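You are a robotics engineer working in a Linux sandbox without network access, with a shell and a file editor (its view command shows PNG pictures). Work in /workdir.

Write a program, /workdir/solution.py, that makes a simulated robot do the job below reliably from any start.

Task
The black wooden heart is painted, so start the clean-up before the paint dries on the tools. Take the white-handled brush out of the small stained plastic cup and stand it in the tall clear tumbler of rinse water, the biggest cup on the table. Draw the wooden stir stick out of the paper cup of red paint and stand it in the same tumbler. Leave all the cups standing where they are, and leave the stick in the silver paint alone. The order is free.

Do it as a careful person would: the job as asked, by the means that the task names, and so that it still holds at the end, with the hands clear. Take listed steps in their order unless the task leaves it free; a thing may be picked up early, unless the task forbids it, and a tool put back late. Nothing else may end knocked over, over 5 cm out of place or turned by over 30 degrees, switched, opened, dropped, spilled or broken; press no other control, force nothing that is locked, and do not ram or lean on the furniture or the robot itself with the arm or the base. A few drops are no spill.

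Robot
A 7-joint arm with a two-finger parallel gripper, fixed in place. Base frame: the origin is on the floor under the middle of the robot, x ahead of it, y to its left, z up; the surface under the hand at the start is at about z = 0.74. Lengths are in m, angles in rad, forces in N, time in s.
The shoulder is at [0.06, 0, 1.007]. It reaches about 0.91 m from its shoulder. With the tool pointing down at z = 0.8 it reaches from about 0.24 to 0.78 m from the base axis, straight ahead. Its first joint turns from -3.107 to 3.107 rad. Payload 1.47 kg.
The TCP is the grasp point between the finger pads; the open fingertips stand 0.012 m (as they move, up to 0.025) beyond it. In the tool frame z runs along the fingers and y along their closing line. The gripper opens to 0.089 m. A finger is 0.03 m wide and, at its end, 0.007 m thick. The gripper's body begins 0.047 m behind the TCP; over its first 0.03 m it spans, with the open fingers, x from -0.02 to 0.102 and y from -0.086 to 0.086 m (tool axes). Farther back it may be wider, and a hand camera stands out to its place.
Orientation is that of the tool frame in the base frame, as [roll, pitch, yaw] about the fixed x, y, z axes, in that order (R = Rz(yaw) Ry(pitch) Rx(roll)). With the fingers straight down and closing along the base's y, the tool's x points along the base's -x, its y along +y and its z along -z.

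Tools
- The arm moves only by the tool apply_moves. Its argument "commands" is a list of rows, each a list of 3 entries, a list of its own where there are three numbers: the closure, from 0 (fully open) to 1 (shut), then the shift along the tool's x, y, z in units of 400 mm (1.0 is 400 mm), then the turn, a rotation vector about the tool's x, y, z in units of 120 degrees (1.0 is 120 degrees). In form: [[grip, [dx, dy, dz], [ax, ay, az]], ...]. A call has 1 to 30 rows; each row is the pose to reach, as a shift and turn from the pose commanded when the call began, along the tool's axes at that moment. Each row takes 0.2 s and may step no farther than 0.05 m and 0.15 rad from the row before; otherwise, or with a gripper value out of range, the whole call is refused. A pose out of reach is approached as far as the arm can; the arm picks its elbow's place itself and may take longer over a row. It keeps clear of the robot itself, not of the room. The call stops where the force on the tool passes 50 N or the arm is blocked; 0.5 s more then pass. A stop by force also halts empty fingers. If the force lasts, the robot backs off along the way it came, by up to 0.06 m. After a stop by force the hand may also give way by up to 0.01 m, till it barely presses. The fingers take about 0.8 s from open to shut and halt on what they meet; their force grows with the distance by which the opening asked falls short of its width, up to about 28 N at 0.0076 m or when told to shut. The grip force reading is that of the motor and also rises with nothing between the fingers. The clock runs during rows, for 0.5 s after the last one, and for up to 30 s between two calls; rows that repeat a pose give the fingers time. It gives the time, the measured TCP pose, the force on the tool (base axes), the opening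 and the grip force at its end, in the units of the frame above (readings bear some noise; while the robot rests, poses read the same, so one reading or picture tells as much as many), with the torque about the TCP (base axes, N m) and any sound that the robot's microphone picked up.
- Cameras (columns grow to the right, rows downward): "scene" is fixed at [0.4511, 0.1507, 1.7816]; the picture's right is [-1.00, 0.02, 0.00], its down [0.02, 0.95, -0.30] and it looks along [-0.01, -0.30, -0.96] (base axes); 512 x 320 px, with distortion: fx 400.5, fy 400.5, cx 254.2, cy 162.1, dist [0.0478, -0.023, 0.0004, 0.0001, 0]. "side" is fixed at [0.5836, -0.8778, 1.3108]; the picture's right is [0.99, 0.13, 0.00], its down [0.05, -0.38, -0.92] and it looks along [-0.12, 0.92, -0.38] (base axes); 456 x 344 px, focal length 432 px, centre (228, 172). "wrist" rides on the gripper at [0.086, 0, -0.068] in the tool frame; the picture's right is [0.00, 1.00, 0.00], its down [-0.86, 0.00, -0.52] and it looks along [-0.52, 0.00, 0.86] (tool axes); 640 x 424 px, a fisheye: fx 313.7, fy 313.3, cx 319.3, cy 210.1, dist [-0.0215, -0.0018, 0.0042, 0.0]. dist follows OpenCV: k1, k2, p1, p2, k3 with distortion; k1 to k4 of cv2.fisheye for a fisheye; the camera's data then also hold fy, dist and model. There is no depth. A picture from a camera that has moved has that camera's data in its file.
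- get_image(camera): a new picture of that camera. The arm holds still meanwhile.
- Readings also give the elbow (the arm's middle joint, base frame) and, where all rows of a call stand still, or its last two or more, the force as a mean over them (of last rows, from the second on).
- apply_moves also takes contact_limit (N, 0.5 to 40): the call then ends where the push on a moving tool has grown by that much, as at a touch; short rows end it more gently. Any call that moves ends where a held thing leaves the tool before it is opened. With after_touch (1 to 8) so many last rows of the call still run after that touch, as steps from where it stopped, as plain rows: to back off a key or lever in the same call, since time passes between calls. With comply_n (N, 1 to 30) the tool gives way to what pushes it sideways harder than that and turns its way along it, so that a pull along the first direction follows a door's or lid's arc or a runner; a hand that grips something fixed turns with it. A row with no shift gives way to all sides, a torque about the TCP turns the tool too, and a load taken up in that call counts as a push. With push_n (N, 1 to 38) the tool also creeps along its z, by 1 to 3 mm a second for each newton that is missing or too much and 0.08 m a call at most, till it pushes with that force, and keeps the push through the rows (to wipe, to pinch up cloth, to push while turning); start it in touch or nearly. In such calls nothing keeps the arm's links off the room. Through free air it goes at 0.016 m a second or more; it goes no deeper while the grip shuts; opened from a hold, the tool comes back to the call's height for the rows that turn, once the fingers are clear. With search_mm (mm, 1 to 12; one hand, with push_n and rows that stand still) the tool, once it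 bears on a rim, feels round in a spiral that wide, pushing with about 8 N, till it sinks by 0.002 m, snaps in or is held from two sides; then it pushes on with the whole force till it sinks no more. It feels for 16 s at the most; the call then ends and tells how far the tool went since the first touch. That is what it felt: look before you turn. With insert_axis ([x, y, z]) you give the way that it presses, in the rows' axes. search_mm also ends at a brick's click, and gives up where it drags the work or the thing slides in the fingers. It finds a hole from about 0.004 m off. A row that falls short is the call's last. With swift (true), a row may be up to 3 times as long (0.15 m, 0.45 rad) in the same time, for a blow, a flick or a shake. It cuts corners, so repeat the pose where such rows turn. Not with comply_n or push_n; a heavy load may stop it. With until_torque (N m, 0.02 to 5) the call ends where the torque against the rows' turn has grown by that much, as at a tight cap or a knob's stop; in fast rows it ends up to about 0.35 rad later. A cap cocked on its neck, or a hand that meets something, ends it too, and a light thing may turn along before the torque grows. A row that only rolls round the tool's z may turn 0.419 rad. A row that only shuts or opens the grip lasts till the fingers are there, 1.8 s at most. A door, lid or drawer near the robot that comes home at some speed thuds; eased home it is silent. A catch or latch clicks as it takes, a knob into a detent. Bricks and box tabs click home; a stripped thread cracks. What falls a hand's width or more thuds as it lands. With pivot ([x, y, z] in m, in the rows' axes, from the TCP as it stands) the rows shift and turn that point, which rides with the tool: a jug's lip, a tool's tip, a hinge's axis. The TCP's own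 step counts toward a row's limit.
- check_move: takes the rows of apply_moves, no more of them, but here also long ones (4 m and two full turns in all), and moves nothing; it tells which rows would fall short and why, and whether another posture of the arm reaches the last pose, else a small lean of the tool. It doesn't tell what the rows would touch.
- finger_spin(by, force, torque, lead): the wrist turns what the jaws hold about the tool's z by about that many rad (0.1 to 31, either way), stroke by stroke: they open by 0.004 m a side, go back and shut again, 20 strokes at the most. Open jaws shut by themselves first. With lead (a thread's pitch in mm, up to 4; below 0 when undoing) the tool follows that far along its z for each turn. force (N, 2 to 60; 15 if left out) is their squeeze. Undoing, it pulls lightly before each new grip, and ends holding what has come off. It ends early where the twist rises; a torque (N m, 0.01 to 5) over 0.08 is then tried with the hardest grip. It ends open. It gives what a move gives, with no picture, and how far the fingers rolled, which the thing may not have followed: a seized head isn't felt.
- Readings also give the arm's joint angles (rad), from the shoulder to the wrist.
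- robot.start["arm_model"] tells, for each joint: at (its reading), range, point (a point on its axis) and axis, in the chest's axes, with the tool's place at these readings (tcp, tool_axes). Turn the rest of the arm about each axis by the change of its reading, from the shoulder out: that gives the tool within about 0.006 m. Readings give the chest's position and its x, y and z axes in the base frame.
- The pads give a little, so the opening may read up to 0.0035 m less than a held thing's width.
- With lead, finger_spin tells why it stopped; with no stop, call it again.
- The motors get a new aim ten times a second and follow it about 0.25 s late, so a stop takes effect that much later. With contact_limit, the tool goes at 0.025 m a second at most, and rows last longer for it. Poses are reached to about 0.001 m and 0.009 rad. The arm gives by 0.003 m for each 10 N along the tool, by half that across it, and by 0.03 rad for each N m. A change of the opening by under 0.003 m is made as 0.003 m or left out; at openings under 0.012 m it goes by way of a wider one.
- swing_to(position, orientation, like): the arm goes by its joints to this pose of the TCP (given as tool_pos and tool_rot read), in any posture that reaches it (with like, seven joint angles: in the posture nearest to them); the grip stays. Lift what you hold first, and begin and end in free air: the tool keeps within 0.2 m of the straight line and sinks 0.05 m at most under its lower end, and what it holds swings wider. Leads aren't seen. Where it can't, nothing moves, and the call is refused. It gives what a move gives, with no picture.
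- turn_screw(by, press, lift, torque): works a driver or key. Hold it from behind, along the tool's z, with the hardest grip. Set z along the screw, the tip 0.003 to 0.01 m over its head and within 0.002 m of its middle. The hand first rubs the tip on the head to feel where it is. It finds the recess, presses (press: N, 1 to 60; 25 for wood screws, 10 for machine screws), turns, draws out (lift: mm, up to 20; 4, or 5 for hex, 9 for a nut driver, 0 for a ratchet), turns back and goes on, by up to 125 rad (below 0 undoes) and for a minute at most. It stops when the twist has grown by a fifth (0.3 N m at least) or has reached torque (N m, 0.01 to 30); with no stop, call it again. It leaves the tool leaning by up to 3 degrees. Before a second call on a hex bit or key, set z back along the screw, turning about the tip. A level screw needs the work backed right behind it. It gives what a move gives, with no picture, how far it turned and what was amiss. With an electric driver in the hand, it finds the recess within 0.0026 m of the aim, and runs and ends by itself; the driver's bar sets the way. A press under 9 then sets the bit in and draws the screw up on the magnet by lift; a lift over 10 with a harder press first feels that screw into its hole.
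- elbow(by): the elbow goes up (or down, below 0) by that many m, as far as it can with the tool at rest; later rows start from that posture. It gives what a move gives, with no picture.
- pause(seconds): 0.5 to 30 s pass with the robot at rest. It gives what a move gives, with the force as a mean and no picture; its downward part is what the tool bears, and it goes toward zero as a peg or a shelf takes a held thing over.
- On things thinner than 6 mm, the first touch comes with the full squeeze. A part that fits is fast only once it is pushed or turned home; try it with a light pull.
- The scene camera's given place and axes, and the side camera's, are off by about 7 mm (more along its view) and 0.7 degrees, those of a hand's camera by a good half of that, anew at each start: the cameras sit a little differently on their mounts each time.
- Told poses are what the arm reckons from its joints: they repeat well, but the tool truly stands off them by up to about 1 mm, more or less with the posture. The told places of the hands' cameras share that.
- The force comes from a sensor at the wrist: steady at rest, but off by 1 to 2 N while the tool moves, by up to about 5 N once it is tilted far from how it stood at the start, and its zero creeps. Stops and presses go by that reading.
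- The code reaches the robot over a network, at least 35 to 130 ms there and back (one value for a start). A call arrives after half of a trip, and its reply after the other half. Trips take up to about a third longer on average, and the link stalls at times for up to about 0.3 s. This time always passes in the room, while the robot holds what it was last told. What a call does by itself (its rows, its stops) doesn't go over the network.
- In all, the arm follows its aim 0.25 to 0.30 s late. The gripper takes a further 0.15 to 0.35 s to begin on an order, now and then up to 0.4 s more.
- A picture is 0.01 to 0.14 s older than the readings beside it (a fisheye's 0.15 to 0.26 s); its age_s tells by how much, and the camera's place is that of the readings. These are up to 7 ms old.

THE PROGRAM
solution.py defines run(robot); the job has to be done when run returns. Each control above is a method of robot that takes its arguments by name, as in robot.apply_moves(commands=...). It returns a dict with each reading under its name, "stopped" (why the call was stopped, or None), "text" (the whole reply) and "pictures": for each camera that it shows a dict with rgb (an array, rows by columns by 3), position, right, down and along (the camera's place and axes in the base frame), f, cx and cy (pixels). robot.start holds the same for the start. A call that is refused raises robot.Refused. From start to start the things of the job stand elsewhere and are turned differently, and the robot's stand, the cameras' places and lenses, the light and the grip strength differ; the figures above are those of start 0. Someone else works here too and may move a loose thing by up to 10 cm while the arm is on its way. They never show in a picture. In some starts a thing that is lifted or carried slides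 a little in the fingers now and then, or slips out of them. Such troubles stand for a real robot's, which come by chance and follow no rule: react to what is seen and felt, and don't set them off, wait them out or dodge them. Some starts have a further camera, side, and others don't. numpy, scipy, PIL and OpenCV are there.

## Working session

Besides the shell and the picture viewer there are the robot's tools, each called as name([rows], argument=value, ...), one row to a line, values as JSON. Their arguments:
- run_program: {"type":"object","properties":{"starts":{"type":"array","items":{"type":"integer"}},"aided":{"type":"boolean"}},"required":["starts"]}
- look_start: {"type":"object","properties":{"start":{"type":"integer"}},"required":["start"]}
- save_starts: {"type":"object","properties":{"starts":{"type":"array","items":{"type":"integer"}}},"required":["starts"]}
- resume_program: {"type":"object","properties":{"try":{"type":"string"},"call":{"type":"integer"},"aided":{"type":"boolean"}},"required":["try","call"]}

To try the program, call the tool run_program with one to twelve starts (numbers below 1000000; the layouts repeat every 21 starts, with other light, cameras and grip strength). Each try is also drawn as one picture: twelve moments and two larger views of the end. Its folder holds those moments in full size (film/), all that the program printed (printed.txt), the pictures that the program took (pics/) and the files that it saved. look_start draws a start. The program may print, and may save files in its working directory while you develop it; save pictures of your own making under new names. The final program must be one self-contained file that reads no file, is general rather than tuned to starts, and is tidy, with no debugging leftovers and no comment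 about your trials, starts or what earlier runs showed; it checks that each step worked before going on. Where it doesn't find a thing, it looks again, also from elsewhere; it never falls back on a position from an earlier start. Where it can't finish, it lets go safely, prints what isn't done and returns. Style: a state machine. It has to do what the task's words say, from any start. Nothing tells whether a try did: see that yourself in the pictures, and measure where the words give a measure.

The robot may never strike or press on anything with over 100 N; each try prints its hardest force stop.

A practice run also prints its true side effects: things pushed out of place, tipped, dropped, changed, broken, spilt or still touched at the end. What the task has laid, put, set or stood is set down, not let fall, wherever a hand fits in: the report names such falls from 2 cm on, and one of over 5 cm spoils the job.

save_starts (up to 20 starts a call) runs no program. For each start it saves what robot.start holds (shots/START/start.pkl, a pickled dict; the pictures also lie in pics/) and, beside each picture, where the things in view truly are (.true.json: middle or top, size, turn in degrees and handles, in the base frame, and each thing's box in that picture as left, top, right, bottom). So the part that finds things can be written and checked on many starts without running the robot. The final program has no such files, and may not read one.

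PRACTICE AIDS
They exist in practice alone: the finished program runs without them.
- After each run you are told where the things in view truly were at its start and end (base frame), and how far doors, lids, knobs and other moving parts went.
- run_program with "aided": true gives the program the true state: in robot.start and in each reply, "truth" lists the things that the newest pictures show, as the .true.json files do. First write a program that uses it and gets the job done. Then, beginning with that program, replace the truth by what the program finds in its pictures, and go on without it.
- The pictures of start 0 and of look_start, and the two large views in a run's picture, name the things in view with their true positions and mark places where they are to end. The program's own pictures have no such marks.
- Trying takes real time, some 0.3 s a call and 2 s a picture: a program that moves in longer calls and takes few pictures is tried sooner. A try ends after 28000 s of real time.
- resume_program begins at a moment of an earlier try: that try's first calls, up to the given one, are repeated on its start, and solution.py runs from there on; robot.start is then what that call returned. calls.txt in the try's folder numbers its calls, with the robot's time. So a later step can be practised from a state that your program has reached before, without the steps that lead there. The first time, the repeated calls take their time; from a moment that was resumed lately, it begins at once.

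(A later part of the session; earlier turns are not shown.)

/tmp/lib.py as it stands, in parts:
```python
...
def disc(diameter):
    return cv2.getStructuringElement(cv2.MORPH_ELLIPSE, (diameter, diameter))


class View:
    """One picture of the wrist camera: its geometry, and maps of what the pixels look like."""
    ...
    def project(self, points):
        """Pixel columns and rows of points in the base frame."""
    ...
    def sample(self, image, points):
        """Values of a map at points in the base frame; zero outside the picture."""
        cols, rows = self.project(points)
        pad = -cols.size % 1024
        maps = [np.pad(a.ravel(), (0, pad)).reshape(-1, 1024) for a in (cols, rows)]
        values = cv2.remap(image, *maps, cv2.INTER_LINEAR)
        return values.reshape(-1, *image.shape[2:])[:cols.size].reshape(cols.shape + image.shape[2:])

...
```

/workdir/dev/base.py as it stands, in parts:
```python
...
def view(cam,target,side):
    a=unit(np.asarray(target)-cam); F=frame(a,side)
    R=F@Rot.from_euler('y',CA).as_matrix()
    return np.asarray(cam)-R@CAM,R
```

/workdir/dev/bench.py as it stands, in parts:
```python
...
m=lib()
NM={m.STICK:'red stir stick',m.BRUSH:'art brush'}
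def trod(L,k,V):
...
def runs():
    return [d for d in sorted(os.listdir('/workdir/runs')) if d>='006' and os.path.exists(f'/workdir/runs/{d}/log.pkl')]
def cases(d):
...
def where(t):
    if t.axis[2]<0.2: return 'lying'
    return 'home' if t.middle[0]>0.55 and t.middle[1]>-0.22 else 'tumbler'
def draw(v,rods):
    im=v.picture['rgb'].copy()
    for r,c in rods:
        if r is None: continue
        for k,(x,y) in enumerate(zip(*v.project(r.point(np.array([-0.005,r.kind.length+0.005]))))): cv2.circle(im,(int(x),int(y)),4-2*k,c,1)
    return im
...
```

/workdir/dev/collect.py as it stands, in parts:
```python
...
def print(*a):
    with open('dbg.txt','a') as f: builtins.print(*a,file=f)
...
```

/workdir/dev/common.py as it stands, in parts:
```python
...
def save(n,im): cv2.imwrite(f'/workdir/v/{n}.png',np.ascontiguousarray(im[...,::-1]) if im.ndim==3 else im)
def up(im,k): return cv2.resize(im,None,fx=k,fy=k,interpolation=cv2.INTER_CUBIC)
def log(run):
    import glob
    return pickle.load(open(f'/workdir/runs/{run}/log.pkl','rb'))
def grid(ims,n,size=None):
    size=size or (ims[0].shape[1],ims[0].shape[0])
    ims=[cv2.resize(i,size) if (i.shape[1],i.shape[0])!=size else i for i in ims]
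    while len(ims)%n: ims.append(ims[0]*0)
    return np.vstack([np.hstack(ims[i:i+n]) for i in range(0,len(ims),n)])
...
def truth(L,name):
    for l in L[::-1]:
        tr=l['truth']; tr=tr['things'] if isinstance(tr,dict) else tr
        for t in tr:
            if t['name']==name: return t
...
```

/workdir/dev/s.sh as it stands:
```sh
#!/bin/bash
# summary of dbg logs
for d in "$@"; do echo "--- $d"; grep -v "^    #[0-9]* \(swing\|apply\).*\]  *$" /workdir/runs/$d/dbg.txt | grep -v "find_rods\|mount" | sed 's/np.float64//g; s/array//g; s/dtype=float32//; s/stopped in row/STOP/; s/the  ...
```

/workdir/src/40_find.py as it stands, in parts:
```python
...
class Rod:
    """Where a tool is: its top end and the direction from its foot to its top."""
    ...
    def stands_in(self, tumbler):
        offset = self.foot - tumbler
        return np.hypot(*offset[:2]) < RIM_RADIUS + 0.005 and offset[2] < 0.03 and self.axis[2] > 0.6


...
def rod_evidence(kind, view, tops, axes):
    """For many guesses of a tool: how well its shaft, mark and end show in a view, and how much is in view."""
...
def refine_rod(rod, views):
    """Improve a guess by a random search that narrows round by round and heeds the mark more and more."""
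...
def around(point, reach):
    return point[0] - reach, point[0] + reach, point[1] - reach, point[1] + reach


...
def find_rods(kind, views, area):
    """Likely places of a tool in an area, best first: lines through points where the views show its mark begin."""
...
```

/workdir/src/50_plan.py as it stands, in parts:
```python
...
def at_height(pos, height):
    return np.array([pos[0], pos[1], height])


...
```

```bash
cd /workdir; W=200 dev/s.sh 012_start52 012_start56 | head -190
```

```text
--- 012_start52
== survey stir stick 0.0
 find_rod 5.0s ('stir stick', '0.72 mid [ 0.625 -0.151 0.784] ax [-0.26 -0.53 0.81] err [-0.0016 0.0034 -0.0069]')
 find_rod 8.0s ('brush', '0.67 mid [ 0.873 -0.065 0.812] ax [0.02 0.49 0.87] err [ 0.0006 0.0019 -0.0019]')
 find_tumblers 2.6s ([np.float32(0.51), np.float32(0.28), np.float32(0.25)], ([ 0.48, -0.07, 0.74]), ([-0. , 0.002]))
== locate stir stick 11.7
 find_rod 1.0s ('stir stick', '0.76 mid [ 0.626 -0.151 0.788] ax [-0.26 -0.53 0.81] err [-0.0008 0.0026 -0.003 ]')
== approach stir stick 24.8
 find_shift 0.0s (([ 0.001, -0.002, 0. ], ), (0.7981576968062047))
 pick z [ 0.1964 0.3921 -0.8987] x [0.4025 0.8036 0.4385] slant 10.0
== grasp stir stick 32.5
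== draw stir stick 36.8
== carry stir stick 41.4
 inhand middle true [0.0081 0.0004 0.0416] est [ 0.008 -0.0002 0.0451]
 follow_tumbler 0.1s ('0.74', ([-1., -3.]), 'err', ([-1., -1.]))
 place z [-0.032 -0.054 -0.998] x [ 0.4989 0.8644 -0.0627] axis [-0.0523 -0.0905 0.9945] foot [ 0.0064 0.011 -0.004 ]
== lower stir stick 44.1
 inhand middle true [0.0082 0.0007 0.0423] est [ 0.008 -0.0002 0.0451]
 follow_tumbler 0.1s ('0.69', ([0., 1.]), 'err', ([-1., 0.]))
 #29 apply 54.2 [0.4802, -0.0705, 0.8427] [-0.3, 0.1, 0.2, 2.4, -0.1, 0.8, -1.1] 0.0097 [-0.2, 0.2, 0.5] STOP 14: touch
 inhand middle true [0.0071 0.0006 0.0413] est [ 0.008 -0.0002 0.0451]
 follow_tumbler 0.1s ('0.63', ([2., 2.]), 'err', ([1., 2.]))
== release stir stick 54.2
== confirm stir stick 57.7
 follow_tumbler 0.3s ('0.73', ([-2., 0.]), 'err', ([-1., 2.]))
 find_rod 0.7s ('stir stick', '0.25 mid [ 0.645 -0.137 0.818] ax [ 0.69 -0.68 -0.24] err [ 0.1603 -0.0608 0.0266]')
== locate stir stick 70.1
 find_rod 1.1s ('stir stick', '0.34 mid [ 0.656 -0.153 0.804] ax [ 0.76 -0.49 -0.42] err [ 0.1708 -0.0774 0.0133]')
== locate stir stick 75.1
 find_rod 1.1s ('stir stick', '0.34 mid [ 0.657 -0.151 0.808] ax [ 0.65 -0.56 -0.52] err [ 0.1722 -0.0746 0.0165]')
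== approach stir stick 79.7
 pick z [ 0.1964 0.3921 -0.8987] x [0.4025 0.8036 0.4385] slant 54.0
== choose brush 79.7
== locate brush 79.7
 find_rod 1.5s ('brush', '0.62 mid [ 0.872 -0.066 0.812] ax [0.01 0.47 0.88] err [-0.0001 0.0012 -0.0025]')
== approach brush 86.6
 find_shift 0.0s (([0., 0., 0.], ), (0.7436186073409912))
 pick z [ 0.4923 -0.1478 -0.8578] x [-0.729 -0.6084 -0.3136] slant 35.0
== grasp brush 96.6
== draw brush 101.7
== carry brush 105.7
 inhand middle true [ 0.0382 -0.0002 0.0533] est [0.0393 0.0003 0.0559]
 follow_tumbler 0.1s ('0.68', ([ 2., -2.]), 'err', ([1., 0.]))
 place z [ 0.3127 0.1761 -0.9334] x [-0.807 -0.469 -0.3588] axis [0.2095 0.121 0.9703] foot [-0.0094 -0.0054 -0.004 ]
== lower brush 109.3
 inhand middle true [0.0387 0. 0.0537] est [0.0393 0.0003 0.0559]
 follow_tumbler 0.1s ('0.69', ([0., 1.]), 'err', ([1., 1.]))
 #69 apply 119.5 [0.5025, -0.0592, 0.8851] [-0.0, -0.1, -0.1, 2.5, 0.5, 0.5, 2.0] 0.0065 [-0.1, -0.1, 0.3] STOP 14: touch
 inhand middle true [0.0385 0.0001 0.0528] est [0.0393 0.0003 0.0559]
 follow_tumbler 0.1s ('0.66', ([-3., 0.]), 'err', ([-2., 1.]))
== release brush 119.5
== confirm brush 123.0
 follow_tumbler 0.3s ('0.69', ([1., 0.]), 'err', ([-1., 1.]))
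 find_rod 1.9s ('brush', '0.71 mid [ 0.486 -0.062 0.814] ax [0.45 0.25 0.86] err [-0.0012 -0.0007 0.0009]')
== choose 134.0
--- 012_start56
== survey stir stick 0.0
 find_rod 4.8s ('stir stick', '0.73 mid [ 0.625 -0.155 0.787] ax [-0.26 -0.5 0.83] err [-0.0021 -0.0007 -0.0044]')
 find_rod 7.0s ('brush', '0.73 mid [ 0.871 -0.069 0.811] ax [0.01 0.48 0.88] err [-0.0013 -0.0021 -0.0026]')
 find_tumblers 2.9s ([np.float32(0.51), np.float32(0.26), np.float32(0.22)], ([ 0.428, -0.066, 0.74 ]), ([0.001, 0. ]))
== locate stir stick 10.5
 find_rod 1.0s ('stir stick', '0.76 mid [ 0.626 -0.153 0.789] ax [-0.25 -0.54 0.81] err [-0.0012 0.0012 -0.0016]')
== approach stir stick 22.7
 find_shift 0.1s (([ 0. , -0.001, 0. ], ), (0.7907060037056604))
 pick z [ 0.1847 0.3996 -0.8979] x [0.3768 0.815 0.4402] slant 10.0
== grasp stir stick 30.3
== draw stir stick 34.5
== carry stir stick 38.2
 inhand middle true [ 0.0088 -0.0006 0.0414] est [0.0082 0.0011 0.0441]
 follow_tumbler 0.1s ('0.74', ([-3., -1.]), 'err', ([-2., -1.]))
 place z [-0.062 -0.0339 -0.9975] x [ 0.8637 0.499 -0.0706] axis [-0.0905 -0.0523 0.9945] foot [ 0.0081 0.0093 -0.004 ]
== lower stir stick 41.1
 inhand middle true [ 0.0086 -0.0003 0.0424] est [0.0082 0.0011 0.0441]
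 follow_tumbler 0.1s ('0.71', ([0., 1.]), 'err', ([-2., 0.]))
 #29 apply 50.9 [0.4223, -0.0615, 0.8431] [-0.4, -0.1, 0.3, 2.5, -0.0, 0.8, -0.7] 0.0096 [-0.1, 0.3, 0.6] STOP 13: touch
 inhand middle true [0.0082 0.0002 0.0416] est [0.0082 0.0011 0.0441]
 follow_tumbler 0.1s ('0.64', ([2., 1.]), 'err', ([0., 1.]))
== release stir stick 50.9
== confirm stir stick 54.4
 follow_tumbler 0.3s ('0.73', ([ 0., -1.]), 'err', ([0., 0.]))
 find_rod 0.5s ('stir stick', None)
== survey stir stick 64.3
 find_rod 3.4s ('stir stick', None)
 find_rod 3.3s ('brush', '0.68 mid [ 0.871 -0.07 0.81 ] ax [0.03 0.51 0.86] err [-0.0007 -0.0028 -0.0042]')
 REFUSED swing_to it found no way there; nothing moved
 REFUSED swing_to it found no way there; nothing moved
 find_rod 6.5s ('stir stick', '0.32 mid [ 0.842 -0.572 0.79 ] ax [-0.62 0.69 0.39] err [ 0.4166 -0.5043 -0.0013]')
 find_rod 6.9s ('brush', '0.76 mid [ 0.873 -0.067 0.809] ax [0.04 0.54 0.84] err [ 0.0014 -0.0002 -0.005 ]')
 find_tumblers 2.1s ([np.float32(0.5), np.float32(0.26), np.float32(0.25)], ([ 0.428, -0.068, 0.74 ]), ([ 0.001, -0.002]))
== locate stir stick 87.2
 find_rod 1.4s ('stir stick', '0.34 mid [ 0.902 -0.562 0.778] ax [-0.67 0.45 0.59] err [ 0.4766 -0.4937 -0.0131]')
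== locate stir stick 107.7
 find_rod 1.4s ('stir stick', None)
== survey stir stick 114.6
 find_rod 3.6s ('stir stick', None)
 find_rod 3.6s ('brush', '0.75 mid [ 0.871 -0.069 0.81 ] ax [0.01 0.49 0.87] err [-0.0014 -0.002 -0.004 ]')
 REFUSED swing_to it found no way there; nothing moved
 REFUSED swing_to it found no way there; nothing moved
 find_rod 6.3s ('stir stick', '0.34 mid [ 0.846 -0.574 0.782] ax [-0.66 0.61 0.44] err [ 0.4214 -0.5056 -0.0086]')
 find_rod 6.3s ('brush', '0.78 mid [ 0.873 -0.067 0.808] ax [0.04 0.55 0.84] err [ 0.0009 -0.0003 -0.0059]')
 find_tumblers 2.2s ([np.float32(0.5), np.float32(0.26), np.float32(0.23)], ([ 0.426, -0.068, 0.74 ]), ([-0.001, -0.002]))
== locate stir stick 138.2
 find_rod 1.5s ('stir stick', None)
== survey stir stick 158.4
 find_rod 3.6s ('stir stick', None)
 find_rod 3.6s ('brush', '0.74 mid [ 0.871 -0.07 0.81 ] ax [0.01 0.48 0.88] err [-0.0013 -0.0032 -0.0041]')
 REFUSED swing_to it found no way there; nothing moved
 REFUSED swing_to it found no way there; nothing moved
 find_rod 5.9s ('stir stick', None)
 find_rod 5.8s ('brush', '0.79 mid [ 0.874 -0.067 0.808] ax [-0.01 0.46 0.89] err [ 0.0019 -0.0003 -0.0064]')
 find_rod 7.4s ('stir stick', '0.28 mid [ 0.652 -0.154 0.793] ax [0.89 0.02 0.45] err [ 0.2267 -0.0864 0.0015]')
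 find_rod 7.6s ('brush', '0.79 mid [ 0.874 -0.067 0.808] ax [-0.01 0.46 0.89] err [ 0.0019 -0.0003 -0.0064]')
 find_tumblers 2.6s ([np.float32(0.45), np.float32(0.23), np.float32(0.22)], ([ 0.424, -0.066, 0.74 ]), ([-0.003, 0. ]))
== locate stir stick 202.1
 find_rod 0.9s ('stir stick', None)
== survey stir stick 225.5
 find_rod 3.5s ('stir stick', None)
 find_rod 3.3s ('brush', '0.74 mid [ 0.87 -0.069 0.812] ax [0.01 0.48 0.88] err [-0.0019 -0.0018 -0.0017]')
 REFUSED swing_to it found no way there; nothing moved
 REFUSED swing_to it found no way there; nothing moved
 find_rod 5.7s ('stir stick', None)
 find_rod 5.8s ('brush', '0.78 mid [ 0.872 -0.069 0.811] ax [0. 0.48 0.88] err [-0.0004 -0.0019 -0.0029]')
 find_rod 8.5s ('stir stick', '0.27 mid [ 0.898 -0.525 0.792] ax [-0.24 0.9 0.37] err [ 0.4732 -0.4568 0.0013]')
 find_rod 8.4s ('brush', '0.78 mid [ 0.872 -0.069 0.811] ax [0. 0.48 0.88] err [-0.0004 -0.0019 -0.0029]')
 find_tumblers 2.9s ([np.float32(0.49), np.float32(0.21), np.float32(0.2)], ([ 0.426, -0.066, 0.74 ]), ([-0.001, 0. ]))
== locate stir stick 266.1
 find_rod 1.7s ('stir stick', '0.33 mid [ 0.9 -0.528 0.795] ax [-0.27 0.88 0.4 ] err [ 0.4751 -0.4602 0.0041]')
== approach stir stick 291.0
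 pick z [ 0.1847 0.3996 -0.8979] x [0.3768 0.815 0.4402] slant 53.0
== choose brush 291.0
== locate brush 291.0
 find_rod 1.6s ('brush', '0.66 mid [ 0.87 -0.068 0.816] ax [0.01 0.49 0.87] err [-0.0017 -0.0011 0.0023]')
== approach brush 298.0
 find_shift 0.0s (([-0.001, 0.002, 0. ], ), (0.7718398223320642))
 pick z [ 0.4926 -0.1628 -0.8549] x [-0.7258 -0.6188 -0.3004] slant 35.0
== grasp brush 307.6
== draw brush 312.7
== carry brush 316.4
 inhand middle true [ 0.0389 -0.0003 0.0574] est [ 0.0411 -0.0001 0.0553]
 follow_tumbler 0.1s ('0.67', ([4., 2.]), 'err', ([3., 2.]))
 place z [ 0.3171 0.1799 -0.9312] x [-0.8054 -0.4673 -0.3646] axis [0.2095 0.121 0.9703] foot [-0.0094 -0.0054 -0.004 ]
== lower brush 320.2
 inhand middle true [ 0.0387 -0.0006 0.0574] est [ 0.0411 -0.0001 0.0553]
 follow_tumbler 0.1s ('0.68', ([0., 0.]), 'err', ([3., 2.]))
 #157 apply 330.2 [0.4539, -0.0509, 0.89] [-0.0, -0.3, -0.2, 2.7, 0.4, 0.5, 2.1] 0.0064 [0.3, 0.2, 0.6] STOP 13: touch
 inhand middle true [0.0395 0.0004 0.0577] est [ 0.0411 -0.0001 0.0553]
 follow_tumbler 0.1s ('0.75', ([-2., -2.]), 'err', ([1., 0.]))
== release brush 330.2
== confirm brush 333.5
 follow_tumbler 0.3s ('0.67', ([-3., 0.]), 'err', ([-2., 0.]))
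 find_rod 1.9s ('brush', '0.60 mid [ 0.446 -0.056 0.818] ax [0.35 0.16 0.92] err [-0.0022 -0.0001 -0.0012]')
== choose 344.1
```

```bash
cd /workdir/dev; cat > t7.py <<'E'
from bench import *
ims=[]
for d in ('012_start52','012_start56','012_start47'):
    L=log(d); I=[i for i,l in enumerate(L) if l['tag']=='confirm'][:3]
    V=[m.View(L[i],*L[i]['tool'],L[i]['grip'],L[i]['shift']) for i in I]
    t=trod(L[:I[-1]+1],m.STICK,V); r=m.refine_rod(t,V); print(d,t.axis,t.middle,r.score,r.middle,r.axis)
    print(np.hstack([m.rod_evidence(m.STICK,v,r.top[None],r.axis[None]) for v in V]))
    for v in V:
        x,y=[int(a) for a in v.project(t.middle)]; ims.append(up(np.pad(draw(v,[(t,(0,255,0))]),((99,99),(99,99),(0,0)))[y+29:y+169,x+29:x+169],3))
save('a',grid(ims,3))
L=log('012_start47'); save('b',grid([l['rgb'] for l in L if l['tag'] in('carry','lower') and l['kind']=='brush'][:6],2))
E
python3 t7.py
```

```text
012_start52 [-0.1772 -0.5455  0.8192] [ 0.485 -0.076  0.791] 0.11711906381524884 [ 0.4848 -0.0726  0.789 ] [-0.1762 -0.5537  0.8138]
[[0.2759 0.4453 0.1272]
 [0.2045 0.4281 0.1446]
 [0.0091 0.0123 0.    ]
 [1.     1.     1.    ]]
012_start56 [-0.4156 -0.4156  0.809 ] [ 0.425 -0.068  0.791] 0.18708968482959695 [ 0.4261 -0.0666  0.7907] [-0.4181 -0.404   0.8136]
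[[0.087  0.2384 0.3861]
 [0.1129 0.7203 0.8014]
 [0.0181 0.0001 0.0118]
 [1.     1.     1.    ]]
012_start47 [-0.2732 -0.5362  0.7986] [ 0.382 -0.246  0.79 ] 0.37345298767071305 [ 0.383  -0.2419  0.7846] [-0.285  -0.5424  0.7903]
[[0.4782 0.1105 0.6448]
 [0.8813 0.2668 0.9201]
 [0.0109 0.0139 0.0016]
 [1.     1.     1.    ]]
```

View /workdir/v/a.png

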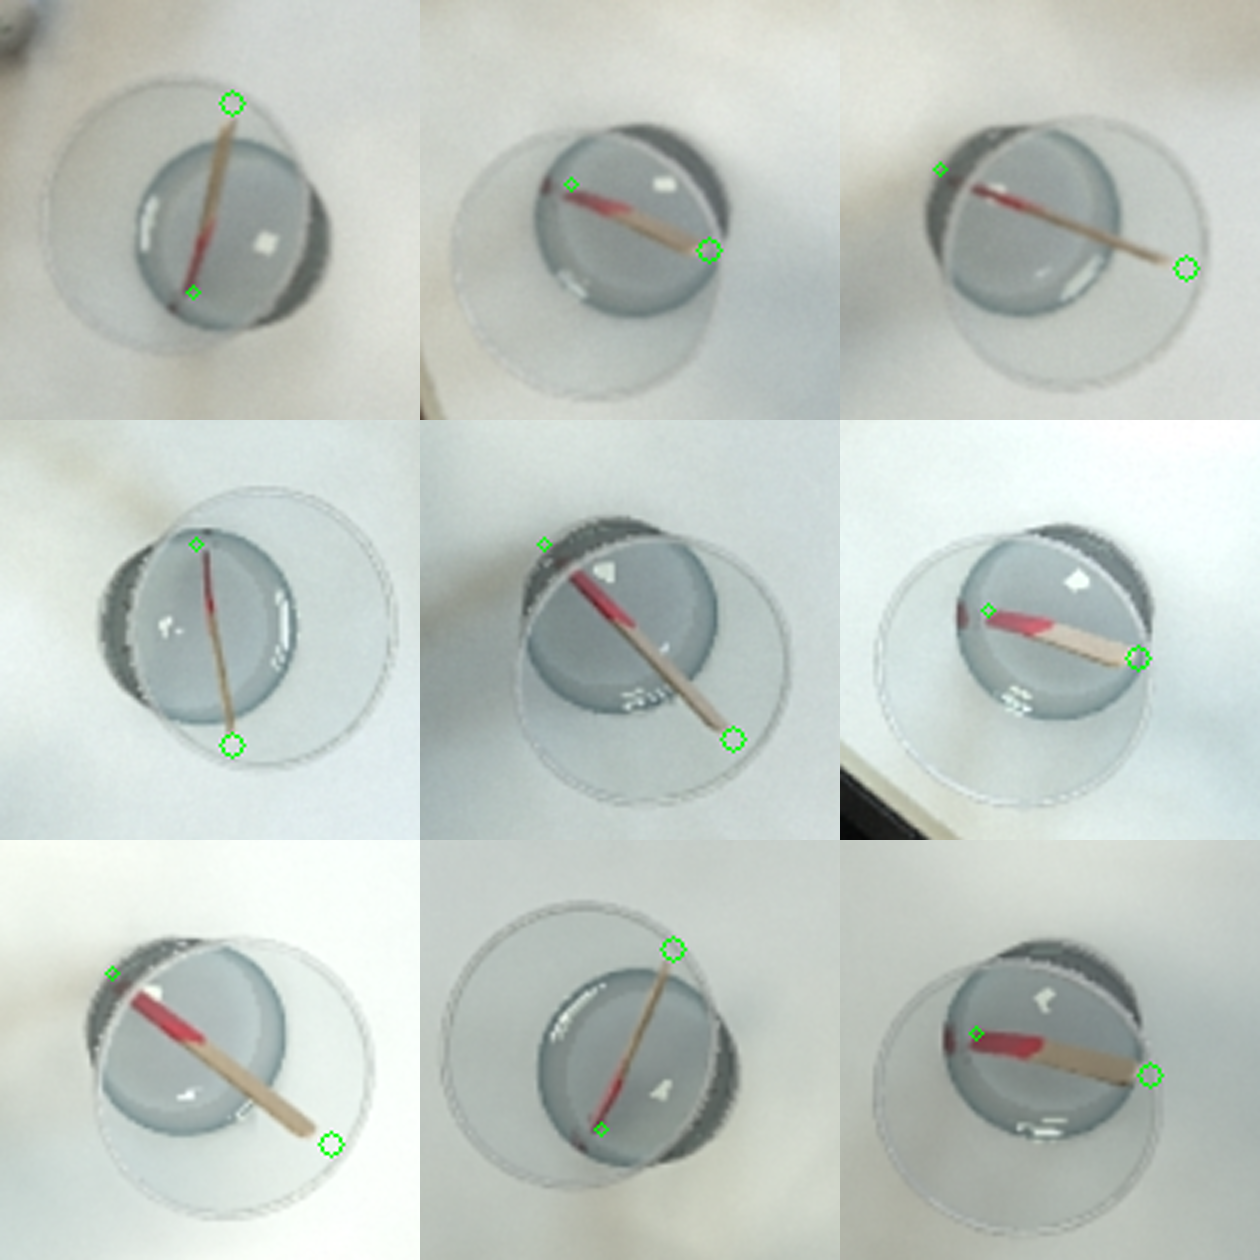

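View /workdir/v/b.png

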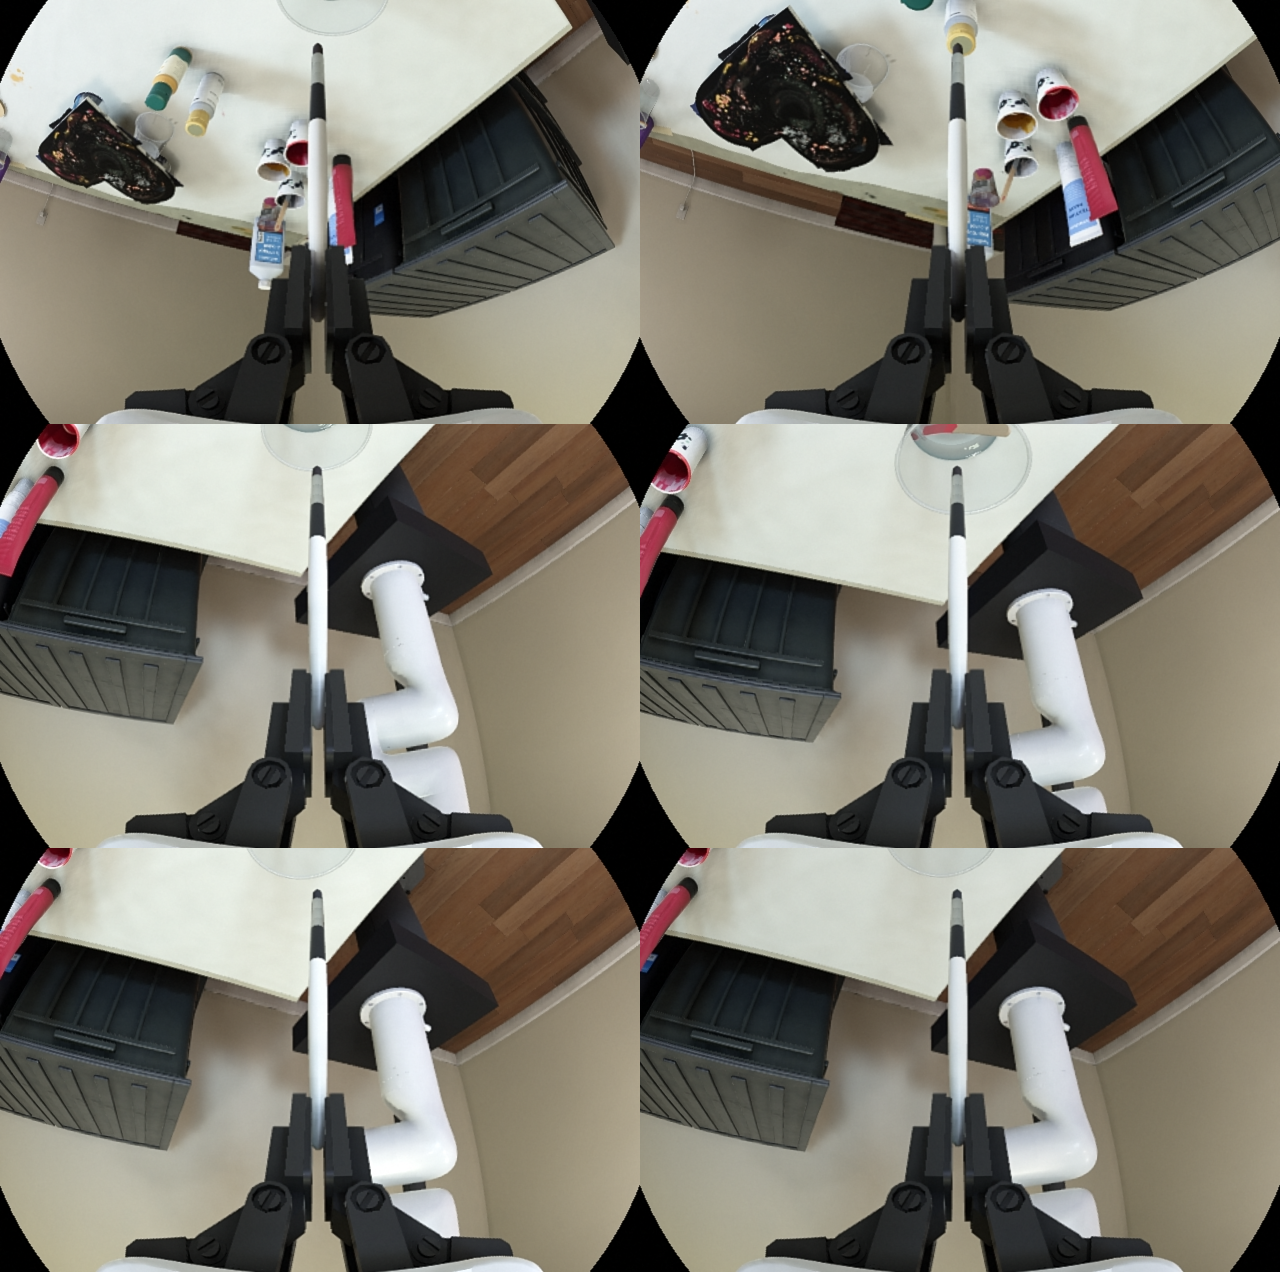

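```bash
cd /workdir/dev; cat > t8.py <<'E'
from bench import *
for d in runs():
    if d<'008': continue
    out=[]
    for l in log(d):
        if l.get('held') is None: continue
        k=m.BRUSH if l['kind']=='brush' else m.STICK; t=truth([l],NM[k])
        if not t: continue
        pos,rot=l['tool']; h=m.Rod(k,*l['held']); mid=rot.T@(t['centre']-pos); e=mid-h.middle
        tilt=np.degrees(np.arccos((rot@h.axis)[2]))
        out.append('%s along %.0f across %.0f tilt %.0f/%.0f w%.1f'%(k.name[:2],-e@h.axis*1000,np.cross(h.axis,e)[1]*1000,t['tilt'],tilt,l['grip']*1000))
    print(d,' | '.join(out[:1]+out[2:4]+out[5::3]))
E
python3 t8.py; grep -A12 "== grasp brush" ../runs/012_start47/dbg.txt | cut -c1-160
```

```text
008_start17 st along -3 across 3 tilt 7/6 w9.7 | br along -1 across -0 tilt 6/6 w6.2 | br along -1 across 0 tilt 6/6 w6.2
008_start2 st along -2 across -0 tilt 6/6 w9.6 | st along -2 across -0 tilt 6/6 w9.6 | br along -4 across 0 tilt 6/6 w6.9 | br along -5 across -0 tilt 7/6 w6.9
008_start4 st along -1 across 1 tilt 6/6 w9.6 | st along -1 across 1 tilt 6/6 w9.6 | br along -0 across -1 tilt 5/6 w6.9 | br along -1 across -2 tilt 6/6 w6.9
009_start21 
009_start22 
009_start24 
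009_start26 
009_start28 
009_start31 
009_start35 
009_start38 
010_start17 st along 1 across 2 tilt 7/6 w9.7 | st along 1 across 2 tilt 7/6 w9.7 | br along 8 across -2 tilt 5/6 w5.9 | br along 7 across -2 tilt 5/6 w5.9
010_start4 st along -3 across 0 tilt 5/6 w9.6 | st along -3 across 0 tilt 6/6 w9.6 | br along 3 across -1 tilt 6/6 w6.3 | br along 3 across -1 tilt 6/6 w5.9
010_start40 st along -2 across -0 tilt 5/6 w9.6 | st along -0 across 1 tilt 5/6 w9.6 | br along 5 across 0 tilt 6/6 w6.0 | br along 6 across -1 tilt 6/6 w6.0
010_start41 br along -1 across 1 tilt 7/6 w6.7 | br along -1 across 1 tilt 7/6 w6.7
010_start43 st along -3 across 0 tilt 7/6 w9.5 | st along -4 across -1 tilt 7/6 w9.5 | br along 3 across 0 tilt 7/6 w6.5 | br along 2 across -0 tilt 7/6 w6.5
010_start45 st along -1 across 3 tilt 5/6 w9.6 | st along -1 across 3 tilt 5/6 w9.6 | br along -1 across 1 tilt 6/6 w6.3 | br along -1 across 1 tilt 6/6 w6.3
011_start44 st along -2 across -1 tilt 6/6 w9.5 | st along -2 across -2 tilt 6/6 w9.5 | br along 11 across 3 tilt 6/6 w5.6 | br along 10 across 4 tilt 6/6 w5.6
011_start46 st along -4 across -1 tilt 6/6 w9.6 | st along -3 across 0 tilt 36/36 w9.6 | st along -3 across -1 tilt 35/35 w9.6 | st along -4 across -1 tilt 23/23 w9.6 | st along -3 across -1 tilt 35/35 w9.6 | st along -3 across -1 tilt 38/38 w9.6 | st along -4 across 0 tilt 52/52 w9.6 | st along -3 across 1 tilt 67/67 w9.6 | st along -2 across -1 tilt 26/26 w9.6 | st along -4 across -1 tilt 20/20 w9.6 | st along -3 across -0 tilt 6/6 w9.6 | br along -0 across 1 tilt 6/6 w6.5
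011_start49 st along -1 across 0 tilt 7/6 w9.6 | st along -1 across 1 tilt 7/6 w9.6 | br along 0 across 1 tilt 7/6 w6.5 | br along 1 across 1 tilt 7/6 w6.5
011_start51 st along -3 across 2 tilt 6/6 w9.5 | st along -3 across 2 tilt 6/6 w9.5 | br along 5 across 1 tilt 7/6 w6.1 | br along 5 across 2 tilt 8/6 w6.1
012_start41 st along -4 across -1 tilt 7/6 w9.5 | st along -4 across -1 tilt 7/6 w9.5 | br along 4 across 1 tilt 8/6 w6.4 | br along 3 across 1 tilt 8/6 w6.4
012_start46 st along -1 across 1 tilt 7/6 w9.6 | st along -2 across 1 tilt 7/6 w9.6 | br along 2 across 3 tilt 6/6 w6.8 | br along 2 across 2 tilt 6/6 w6.8
012_start47 st along -5 across -1 tilt 5/6 w9.6 | st along -4 across -1 tilt 5/6 w9.6 | br along 12 across 5 tilt 3/6 w6.0 | br along 14 across 6 tilt 53/57 w5.6 | br along 18 across 7 tilt 56/60 w5.6 | br along 18 across 6 tilt 3/6 w5.6 | br along 19 across 7 tilt 56/60 w5.6 | br along 21 across 7 tilt 52/57 w5.2 | br along 23 across 8 tilt 55/60 w5.2 | br along 23 across 8 tilt 56/61 w5.2 | br along 24 across 8 tilt 3/6 w5.2 | br along 26 across 10 tilt 54/60 w5.2
012_start48 st along -1 across -1 tilt 6/6 w9.7 | st along -2 across -0 tilt 6/6 w9.7 | br along 1 across 1 tilt 6/6 w6.5 | br along 1 across 2 tilt 7/6 w6.5
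012_start50 st along -1 across -0 tilt 8/6 w9.5 | st along -1 across -1 tilt 8/6 w9.5 | br along -2 across 0 tilt 7/6 w6.8 | br along -2 across -1 tilt 7/6 w6.5
012_start52 st along -3 across -1 tilt 6/6 w9.7 | st along -4 across 0 tilt 6/6 w9.7 | br along -3 across -1 tilt 15/14 w6.5 | br along -3 across -1 tilt 15/14 w6.5
012_start53 st along -1 across -0 tilt 7/6 w9.6 | st along -2 across -1 tilt 7/6 w9.6 | br along -0 across 1 tilt 8/6 w6.8 | br along -0 across 1 tilt 8/6 w6.8
012_start54 st along -3 across -1 tilt 5/6 w9.5 | st along -3 across -1 tilt 5/6 w9.5 | br along 2 across -1 tilt 7/6 w6.5 | br along 2 across -1 tilt 8/6 w6.5
012_start55 st along -3 across -1 tilt 7/6 w9.7 | st along -3 across -1 tilt 6/6 w9.7 | br along 1 across 1 tilt 6/6 w6.5 | br along 0 across 1 tilt 7/6 w6.5
012_start56 st along -3 across -1 tilt 7/6 w9.6 | st along -2 across -0 tilt 6/6 w9.6 | br along 0 across 3 tilt 14/14 w6.4 | br along 1 across 3 tilt 14/14 w6.4
== grasp brush 80.5
    #50 apply 82.5 [0.8471, -0.0244, 0.9175] [0.1, 0.9, -0.1, 1.1, -0.1, 0.6, 2.6] 0.036 [0.3, 0.0, 0.1]  
    #51 apply 84.2 [0.8714, -0.0322, 0.876] [0.0, 1.0, -0.1, 0.9, -0.1, 0.7, 2.6] 0.036 [0.0, 0.3, 0.3]  
    #52 apply 85.9 [0.8712, -0.0323, 0.8758] [0.0, 1.0, -0.1, 0.9, -0.1, 0.7, 2.6] 0.0064 [0.2, 0.2, 0.4]  
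== draw brush 85.9
    #53 apply 88.0 [0.8717, -0.0148, 0.9487] [0.1, 1.0, -0.1, 0.8, -0.1, 0.8, 2.6] 0.0064 [0.2, 0.1, 0.2]  
    #54 apply 89.8 [0.8217, -0.0123, 1.0777] [0.1, 0.7, -0.1, 1.0, -0.1, 1.0, 2.6] 0.006 [0.4, 0.6, 0.2]  
== carry brush 89.8
    #56 apply 94.0 [0.4055, -0.2419, 1.0779] [-0.4, -0.4, -0.4, 2.2, 0.4, 1.2, 1.7] 0.006 [0.4, -0.2, -0.1]  
   inhand middle true [ 0.0415 -0.0003  0.0684] est [ 0.0384 -0.0002  0.0558]
   follow_tumbler 0.1s ('0.38', array([167., -75.]), 'err', array([168., -73.]))
   place z [ 0.4174  0.2399 -0.8765] x [-0.7587 -0.4388 -0.4814] axis [0.0905 0.0523 0.9945] foot [ 0.0098 -0.0104 -0.004 ]
== carry brush 94.0
```

```bash
cd /workdir/dev; cat > t9.py <<'E'
from bench import *
def one(d):
    L=log(d); out=[]
    sh=L[-1].get('shift'); sh=np.zeros(3) if sh is None else sh
    i=0
    for tag,g in itertools.groupby([l['tag'] for l in L]):
        n=len(list(g)); I=list(range(i,i+n)); i+=n
        if tag=='confirm' and n==3 or tag=='survey' and n==6:
            I=I[-2:] if n==6 else I
            V=[m.View(L[j],*L[j]['tool'],L[j]['grip'],sh) for j in I]; t=truth(L[:I[-1]+1],'rinse cup'); c=m.at_height(t['centre'],m.TABLE)
            for k in NM:
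                t=truth(L[:I[-1]+1],NM[k]); inside=bool(t) and np.hypot(*(t['centre']-c)[:2])<0.04 and t['centre'][2]<0.83
                R=[r for r in m.find_rods(k,V,m.around(c,0.05)) if r.stands_in(c)]
                out.append((k.name,bool(inside),round(float(R[0].score),2) if R else -1,d))
    return out
if __name__=='__main__':
    from multiprocessing import Pool
    with Pool(2) as p: O=sum(p.map(one,[d for d in runs() if d>'007'],1),[])
    for key in sorted({o[:2] for o in O}): 
        A=sorted(o[2:] for o in O if o[:2]==key); print(key,[a[0] for a in A],A[0][1],A[-1][1])
E
time python3 t9.py
```

```text
('brush', False) [-1, 0.05, 0.06, 0.07, 0.07, 0.08, 0.08, 0.09, 0.09, 0.09, 0.1, 0.1, 0.1, 0.11, 0.11, 0.11, 0.11, 0.11, 0.11, 0.12, 0.13, 0.14, 0.14, 0.15, 0.16, 0.17, 0.17, 0.17, 0.17, 0.19] 008_start2 011_start46
('brush', True) [0.4, 0.44, 0.46, 0.49, 0.5, 0.52, 0.53, 0.59, 0.6, 0.6, 0.61, 0.62, 0.63, 0.65, 0.68, 0.71, 0.71, 0.73, 0.73, 0.75, 0.81, 0.81] 008_start4 012_start46
('stir stick', False) [-1, -1, -1, -1, -1, -1, -1] 008_start17 012_start50
('stir stick', True) [0.08, 0.12, 0.14, 0.19, 0.19, 0.23, 0.24, 0.29, 0.34, 0.35, 0.36, 0.37, 0.41, 0.43, 0.43, 0.43, 0.45, 0.46, 0.49, 0.49, 0.5, 0.52, 0.52, 0.54, 0.54, 0.57, 0.59, 0.6, 0.6, 0.62, 0.63, 0.64, 0.65, 0.67, 0.67, 0.67, 0.67, 0.67, 0.68, 0.68, 0.69, 0.69, 0.7, 0.7, 0.71] 012_start52 012_start53
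real	1m1.657s
user	1m59.713s
sys	0m0.937s
```

```bash
cd /workdir/dev; cat > t10.py <<'E'
from bench import *
from functools import cached_property
orig=m.rod_evidence
def make(mix,mixmark):
    def ev(kind, view, tops, axes):
        unit,ramp,soft=m.unit,m.ramp,m.soft
        along = np.r_[np.linspace(0.003, kind.shaft - 0.003, 12), np.linspace(*kind.mark, 4), -0.003, -0.007]
        across = np.array([-0.75, -0.25, 0, 0.25, 0.75]) * kind.width
        spine = tops[:, None] - along[:, None] * axes[:, None]
        sideways = np.cross(axes, unit(tops - view.eye))
        values = view.sample(getattr(view, kind.maps), spine[:, :, None] + across[:, None] * unit(sideways)[:, None, None])
        level, looks, mark, seen = np.moveaxis(values, -1, 0)
        f=lambda a,mx:(1-mx)*a[...,1:4].mean(2)+mx*a[...,2]
        seen = seen.min(2) * ramp(np.linalg.norm(sideways, axis=1, keepdims=True), 0.08, 0.25)
        contrast = f(level,mix)[...,None] - level[..., ::4]
        bright, dark = (np.sqrt(soft(side, 0.08).prod(2)) for side in (contrast, -contrast - 0.01))
        ridge = np.maximum(bright, kind.shaded * dark) * f(looks,mix) * seen
        shaft = ridge[:, :12].sum(1) / np.maximum(seen[:, :12].sum(1), 6)
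        marked = (f(mark,mixmark) * (1 - kind.shaded * (1 - ramp(dark, 0.2, 0.7))) * seen)[:, 12:16].mean(1)
        return shaft, marked, ridge[:, 16:].mean(1), seen[:, :12].mean(1)
    return ev
def maps(v,typ):
    ramp=m.ramp; light, warm, yellow = v.colours
    if typ>=1:
        bg=[cv2.morphologyEx(c,cv2.MORPH_OPEN,m.disc(15)) for c in (warm,yellow)]
        warm=warm-np.clip(cv2.blur(bg[0],(5,5)),-0.12,0)*(0.6 if typ==1 else 1); yellow=yellow-np.clip(cv2.blur(bg[1],(5,5)),-0.06,0)*(0.6 if typ==1 else 1)
    wood = 1.5 * np.clip(np.minimum(warm, yellow), 0, 0.3) * (1 - ramp(np.maximum(warm, yellow), 0.5, 0.75))
    red = ramp(warm - np.maximum(yellow, 0), 0.15, 0.5)
    return np.dstack([wood, ramp(wood, 0.03, 0.12), red, v.seen])
VAR=[(0,0,0),(0.6,0.6,0),(0,0,2),(0.6,0.6,1),(0.6,0.6,2)]
def one(d):
    out=[]
    for i,typ,k,V,t in cases(d):
        if t is None or k is not m.STICK: continue
        close=typ.startswith('close')
        if close and max(m.rod_evidence(k,v,t.top[None],t.axis[None])[3][0] for v in V)<0.5: t=None
        R=m.find_rods(k,V,m.around(V[0].eye,0.25) if close else m.WORKSPACE); far=[x for x in R if t is None or np.linalg.norm(x.middle-t.middle)>0.04][:3]
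        row=[]
        for a,b,c in VAR:
            m.rod_evidence=make(a,b)
            for v in V: v.__dict__['stick_maps']=maps(v,c)
            r=m.refine_rod(t,V) if t else None
            row.append((r.score if t else np.nan,max([m.refine_rod(x,V).score for x in far]+[0]),np.linalg.norm(np.cross(r.top-t.top,t.axis))*1000 if t else np.nan))
        m.rod_evidence=orig
        for v in V: v.__dict__.pop('stick_maps')
        out.append(((typ[:5],where(t) if t else 'none'),row))
    return out
if __name__=='__main__':
    from multiprocessing import Pool
    cv2.setNumThreads(1)
    with Pool(2) as p: O=sum(p.map(one,[d for d in runs() if d>'009'],1),[])
    for key in sorted({o[0] for o in O}):
        A=np.array([o[1] for o in O if o[0]==key]); print(key,len(A))
        for j,v in enumerate(VAR): print('   ',v,'true',np.percentile(A[:,j,0],[0,10,50]).round(2),'false',np.percentile(A[:,j,1],[50,90,100]).round(2),'err',np.percentile(A[:,j,2],[50,100]).round(1))
E
time python3 t10.py
```

```text
('close', 'home') 20
    (0, 0, 0) true [0.74 0.75 0.77] false [0.22 0.28 0.38] err [1.5 5.6]
    (0.6, 0.6, 0) true [0.75 0.76 0.78] false [0.27 0.3  0.38] err [1.1 5.4]
    (0, 0, 2) true [0.75 0.76 0.77] false [0.22 0.28 0.38] err [1.6 5.4]
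    (0.6, 0.6, 1) true [0.76 0.77 0.78] false [0.27 0.3  0.39] err [1.4 5.2]
    (0.6, 0.6, 2) true [0.76 0.77 0.78] false [0.27 0.3  0.39] err [1.5 5.1]
('close', 'lying') 8
    (0, 0, 0) true [0.13 0.41 0.62] false [0.18 0.21 0.24] err [3.2 6.6]
    (0.6, 0.6, 0) true [0.26 0.48 0.64] false [0.2  0.26 0.27] err [3.4 7.2]
    (0, 0, 2) true [0.16 0.45 0.64] false [0.19 0.21 0.24] err [3. 6.]
    (0.6, 0.6, 1) true [0.28 0.51 0.66] false [0.2  0.25 0.27] err [3.  7.1]
    (0.6, 0.6, 2) true [0.3  0.52 0.66] false [0.2  0.25 0.27] err [2.9 6.7]
('close', 'none') 2
    (0, 0, 0) true [nan nan nan] false [0.27 0.31 0.32] err [nan nan]
    (0.6, 0.6, 0) true [nan nan nan] false [0.33 0.34 0.35] err [nan nan]
    (0, 0, 2) true [nan nan nan] false [0.28 0.29 0.3 ] err [nan nan]
    (0.6, 0.6, 1) true [nan nan nan] false [0.32 0.33 0.34] err [nan nan]
    (0.6, 0.6, 2) true [nan nan nan] false [0.31 0.31 0.31] err [nan nan]
('close', 'tumbler') 19
    (0, 0, 0) true [0.12 0.23 0.62] false [0.16 0.18 0.25] err [1.7 3.7]
    (0.6, 0.6, 0) true [0.24 0.34 0.64] false [0.17 0.2  0.28] err [1.7 3.9]
    (0, 0, 2) true [0.21 0.36 0.68] false [0.17 0.19 0.24] err [1.7 4.1]
    (0.6, 0.6, 1) true [0.31 0.43 0.68] false [0.18 0.21 0.28] err [1.9 3.7]
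    (0.6, 0.6, 2) true [0.34 0.47 0.69] false [0.18 0.21 0.29] err [1.9 3.9]
('surve', 'home') 28
    (0, 0, 0) true [0.65 0.68 0.72] false [0.25 0.3  0.33] err [2.3 5.9]
    (0.6, 0.6, 0) true [0.68 0.71 0.75] false [0.28 0.36 0.38] err [2.5 6. ]
    (0, 0, 2) true [0.67 0.7  0.73] false [0.25 0.31 0.33] err [2.6 6.1]
    (0.6, 0.6, 1) true [0.7  0.72 0.75] false [0.28 0.36 0.38] err [2.4 6.6]
    (0.6, 0.6, 2) true [0.7  0.73 0.75] false [0.28 0.34 0.38] err [2.5 6.8]
('surve', 'lying') 16
    (0, 0, 0) true [0.07 0.23 0.51] false [0.3  0.35 0.37] err [7.4 9.1]
    (0.6, 0.6, 0) true [0.12 0.3  0.56] false [0.34 0.39 0.42] err [7.3 8.9]
    (0, 0, 2) true [0.08 0.25 0.53] false [0.3  0.36 0.37] err [6.9 9.1]
    (0.6, 0.6, 1) true [0.14 0.31 0.56] false [0.34 0.39 0.41] err [7.  9.2]
    (0.6, 0.6, 2) true [0.14 0.32 0.57] false [0.35 0.39 0.4 ] err [7.  9.2]
('surve', 'tumbler') 9
    (0, 0, 0) true [0.05 0.05 0.07] false [0.3  0.34 0.35] err [4.9 6.5]
    (0.6, 0.6, 0) true [0.09 0.09 0.11] false [0.33 0.36 0.37] err [4.7 6. ]
    (0, 0, 2) true [0.1  0.1  0.14] false [0.3  0.36 0.36] err [3.4 4.9]
    (0.6, 0.6, 1) true [0.15 0.16 0.17] false [0.34 0.37 0.38] err [3.9 5.2]
    (0.6, 0.6, 2) true [0.17 0.17 0.19] false [0.34 0.38 0.38] err [3.4 6.9]
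real	4m12.582s
user	6m59.359s
sys	0m13.530s
```

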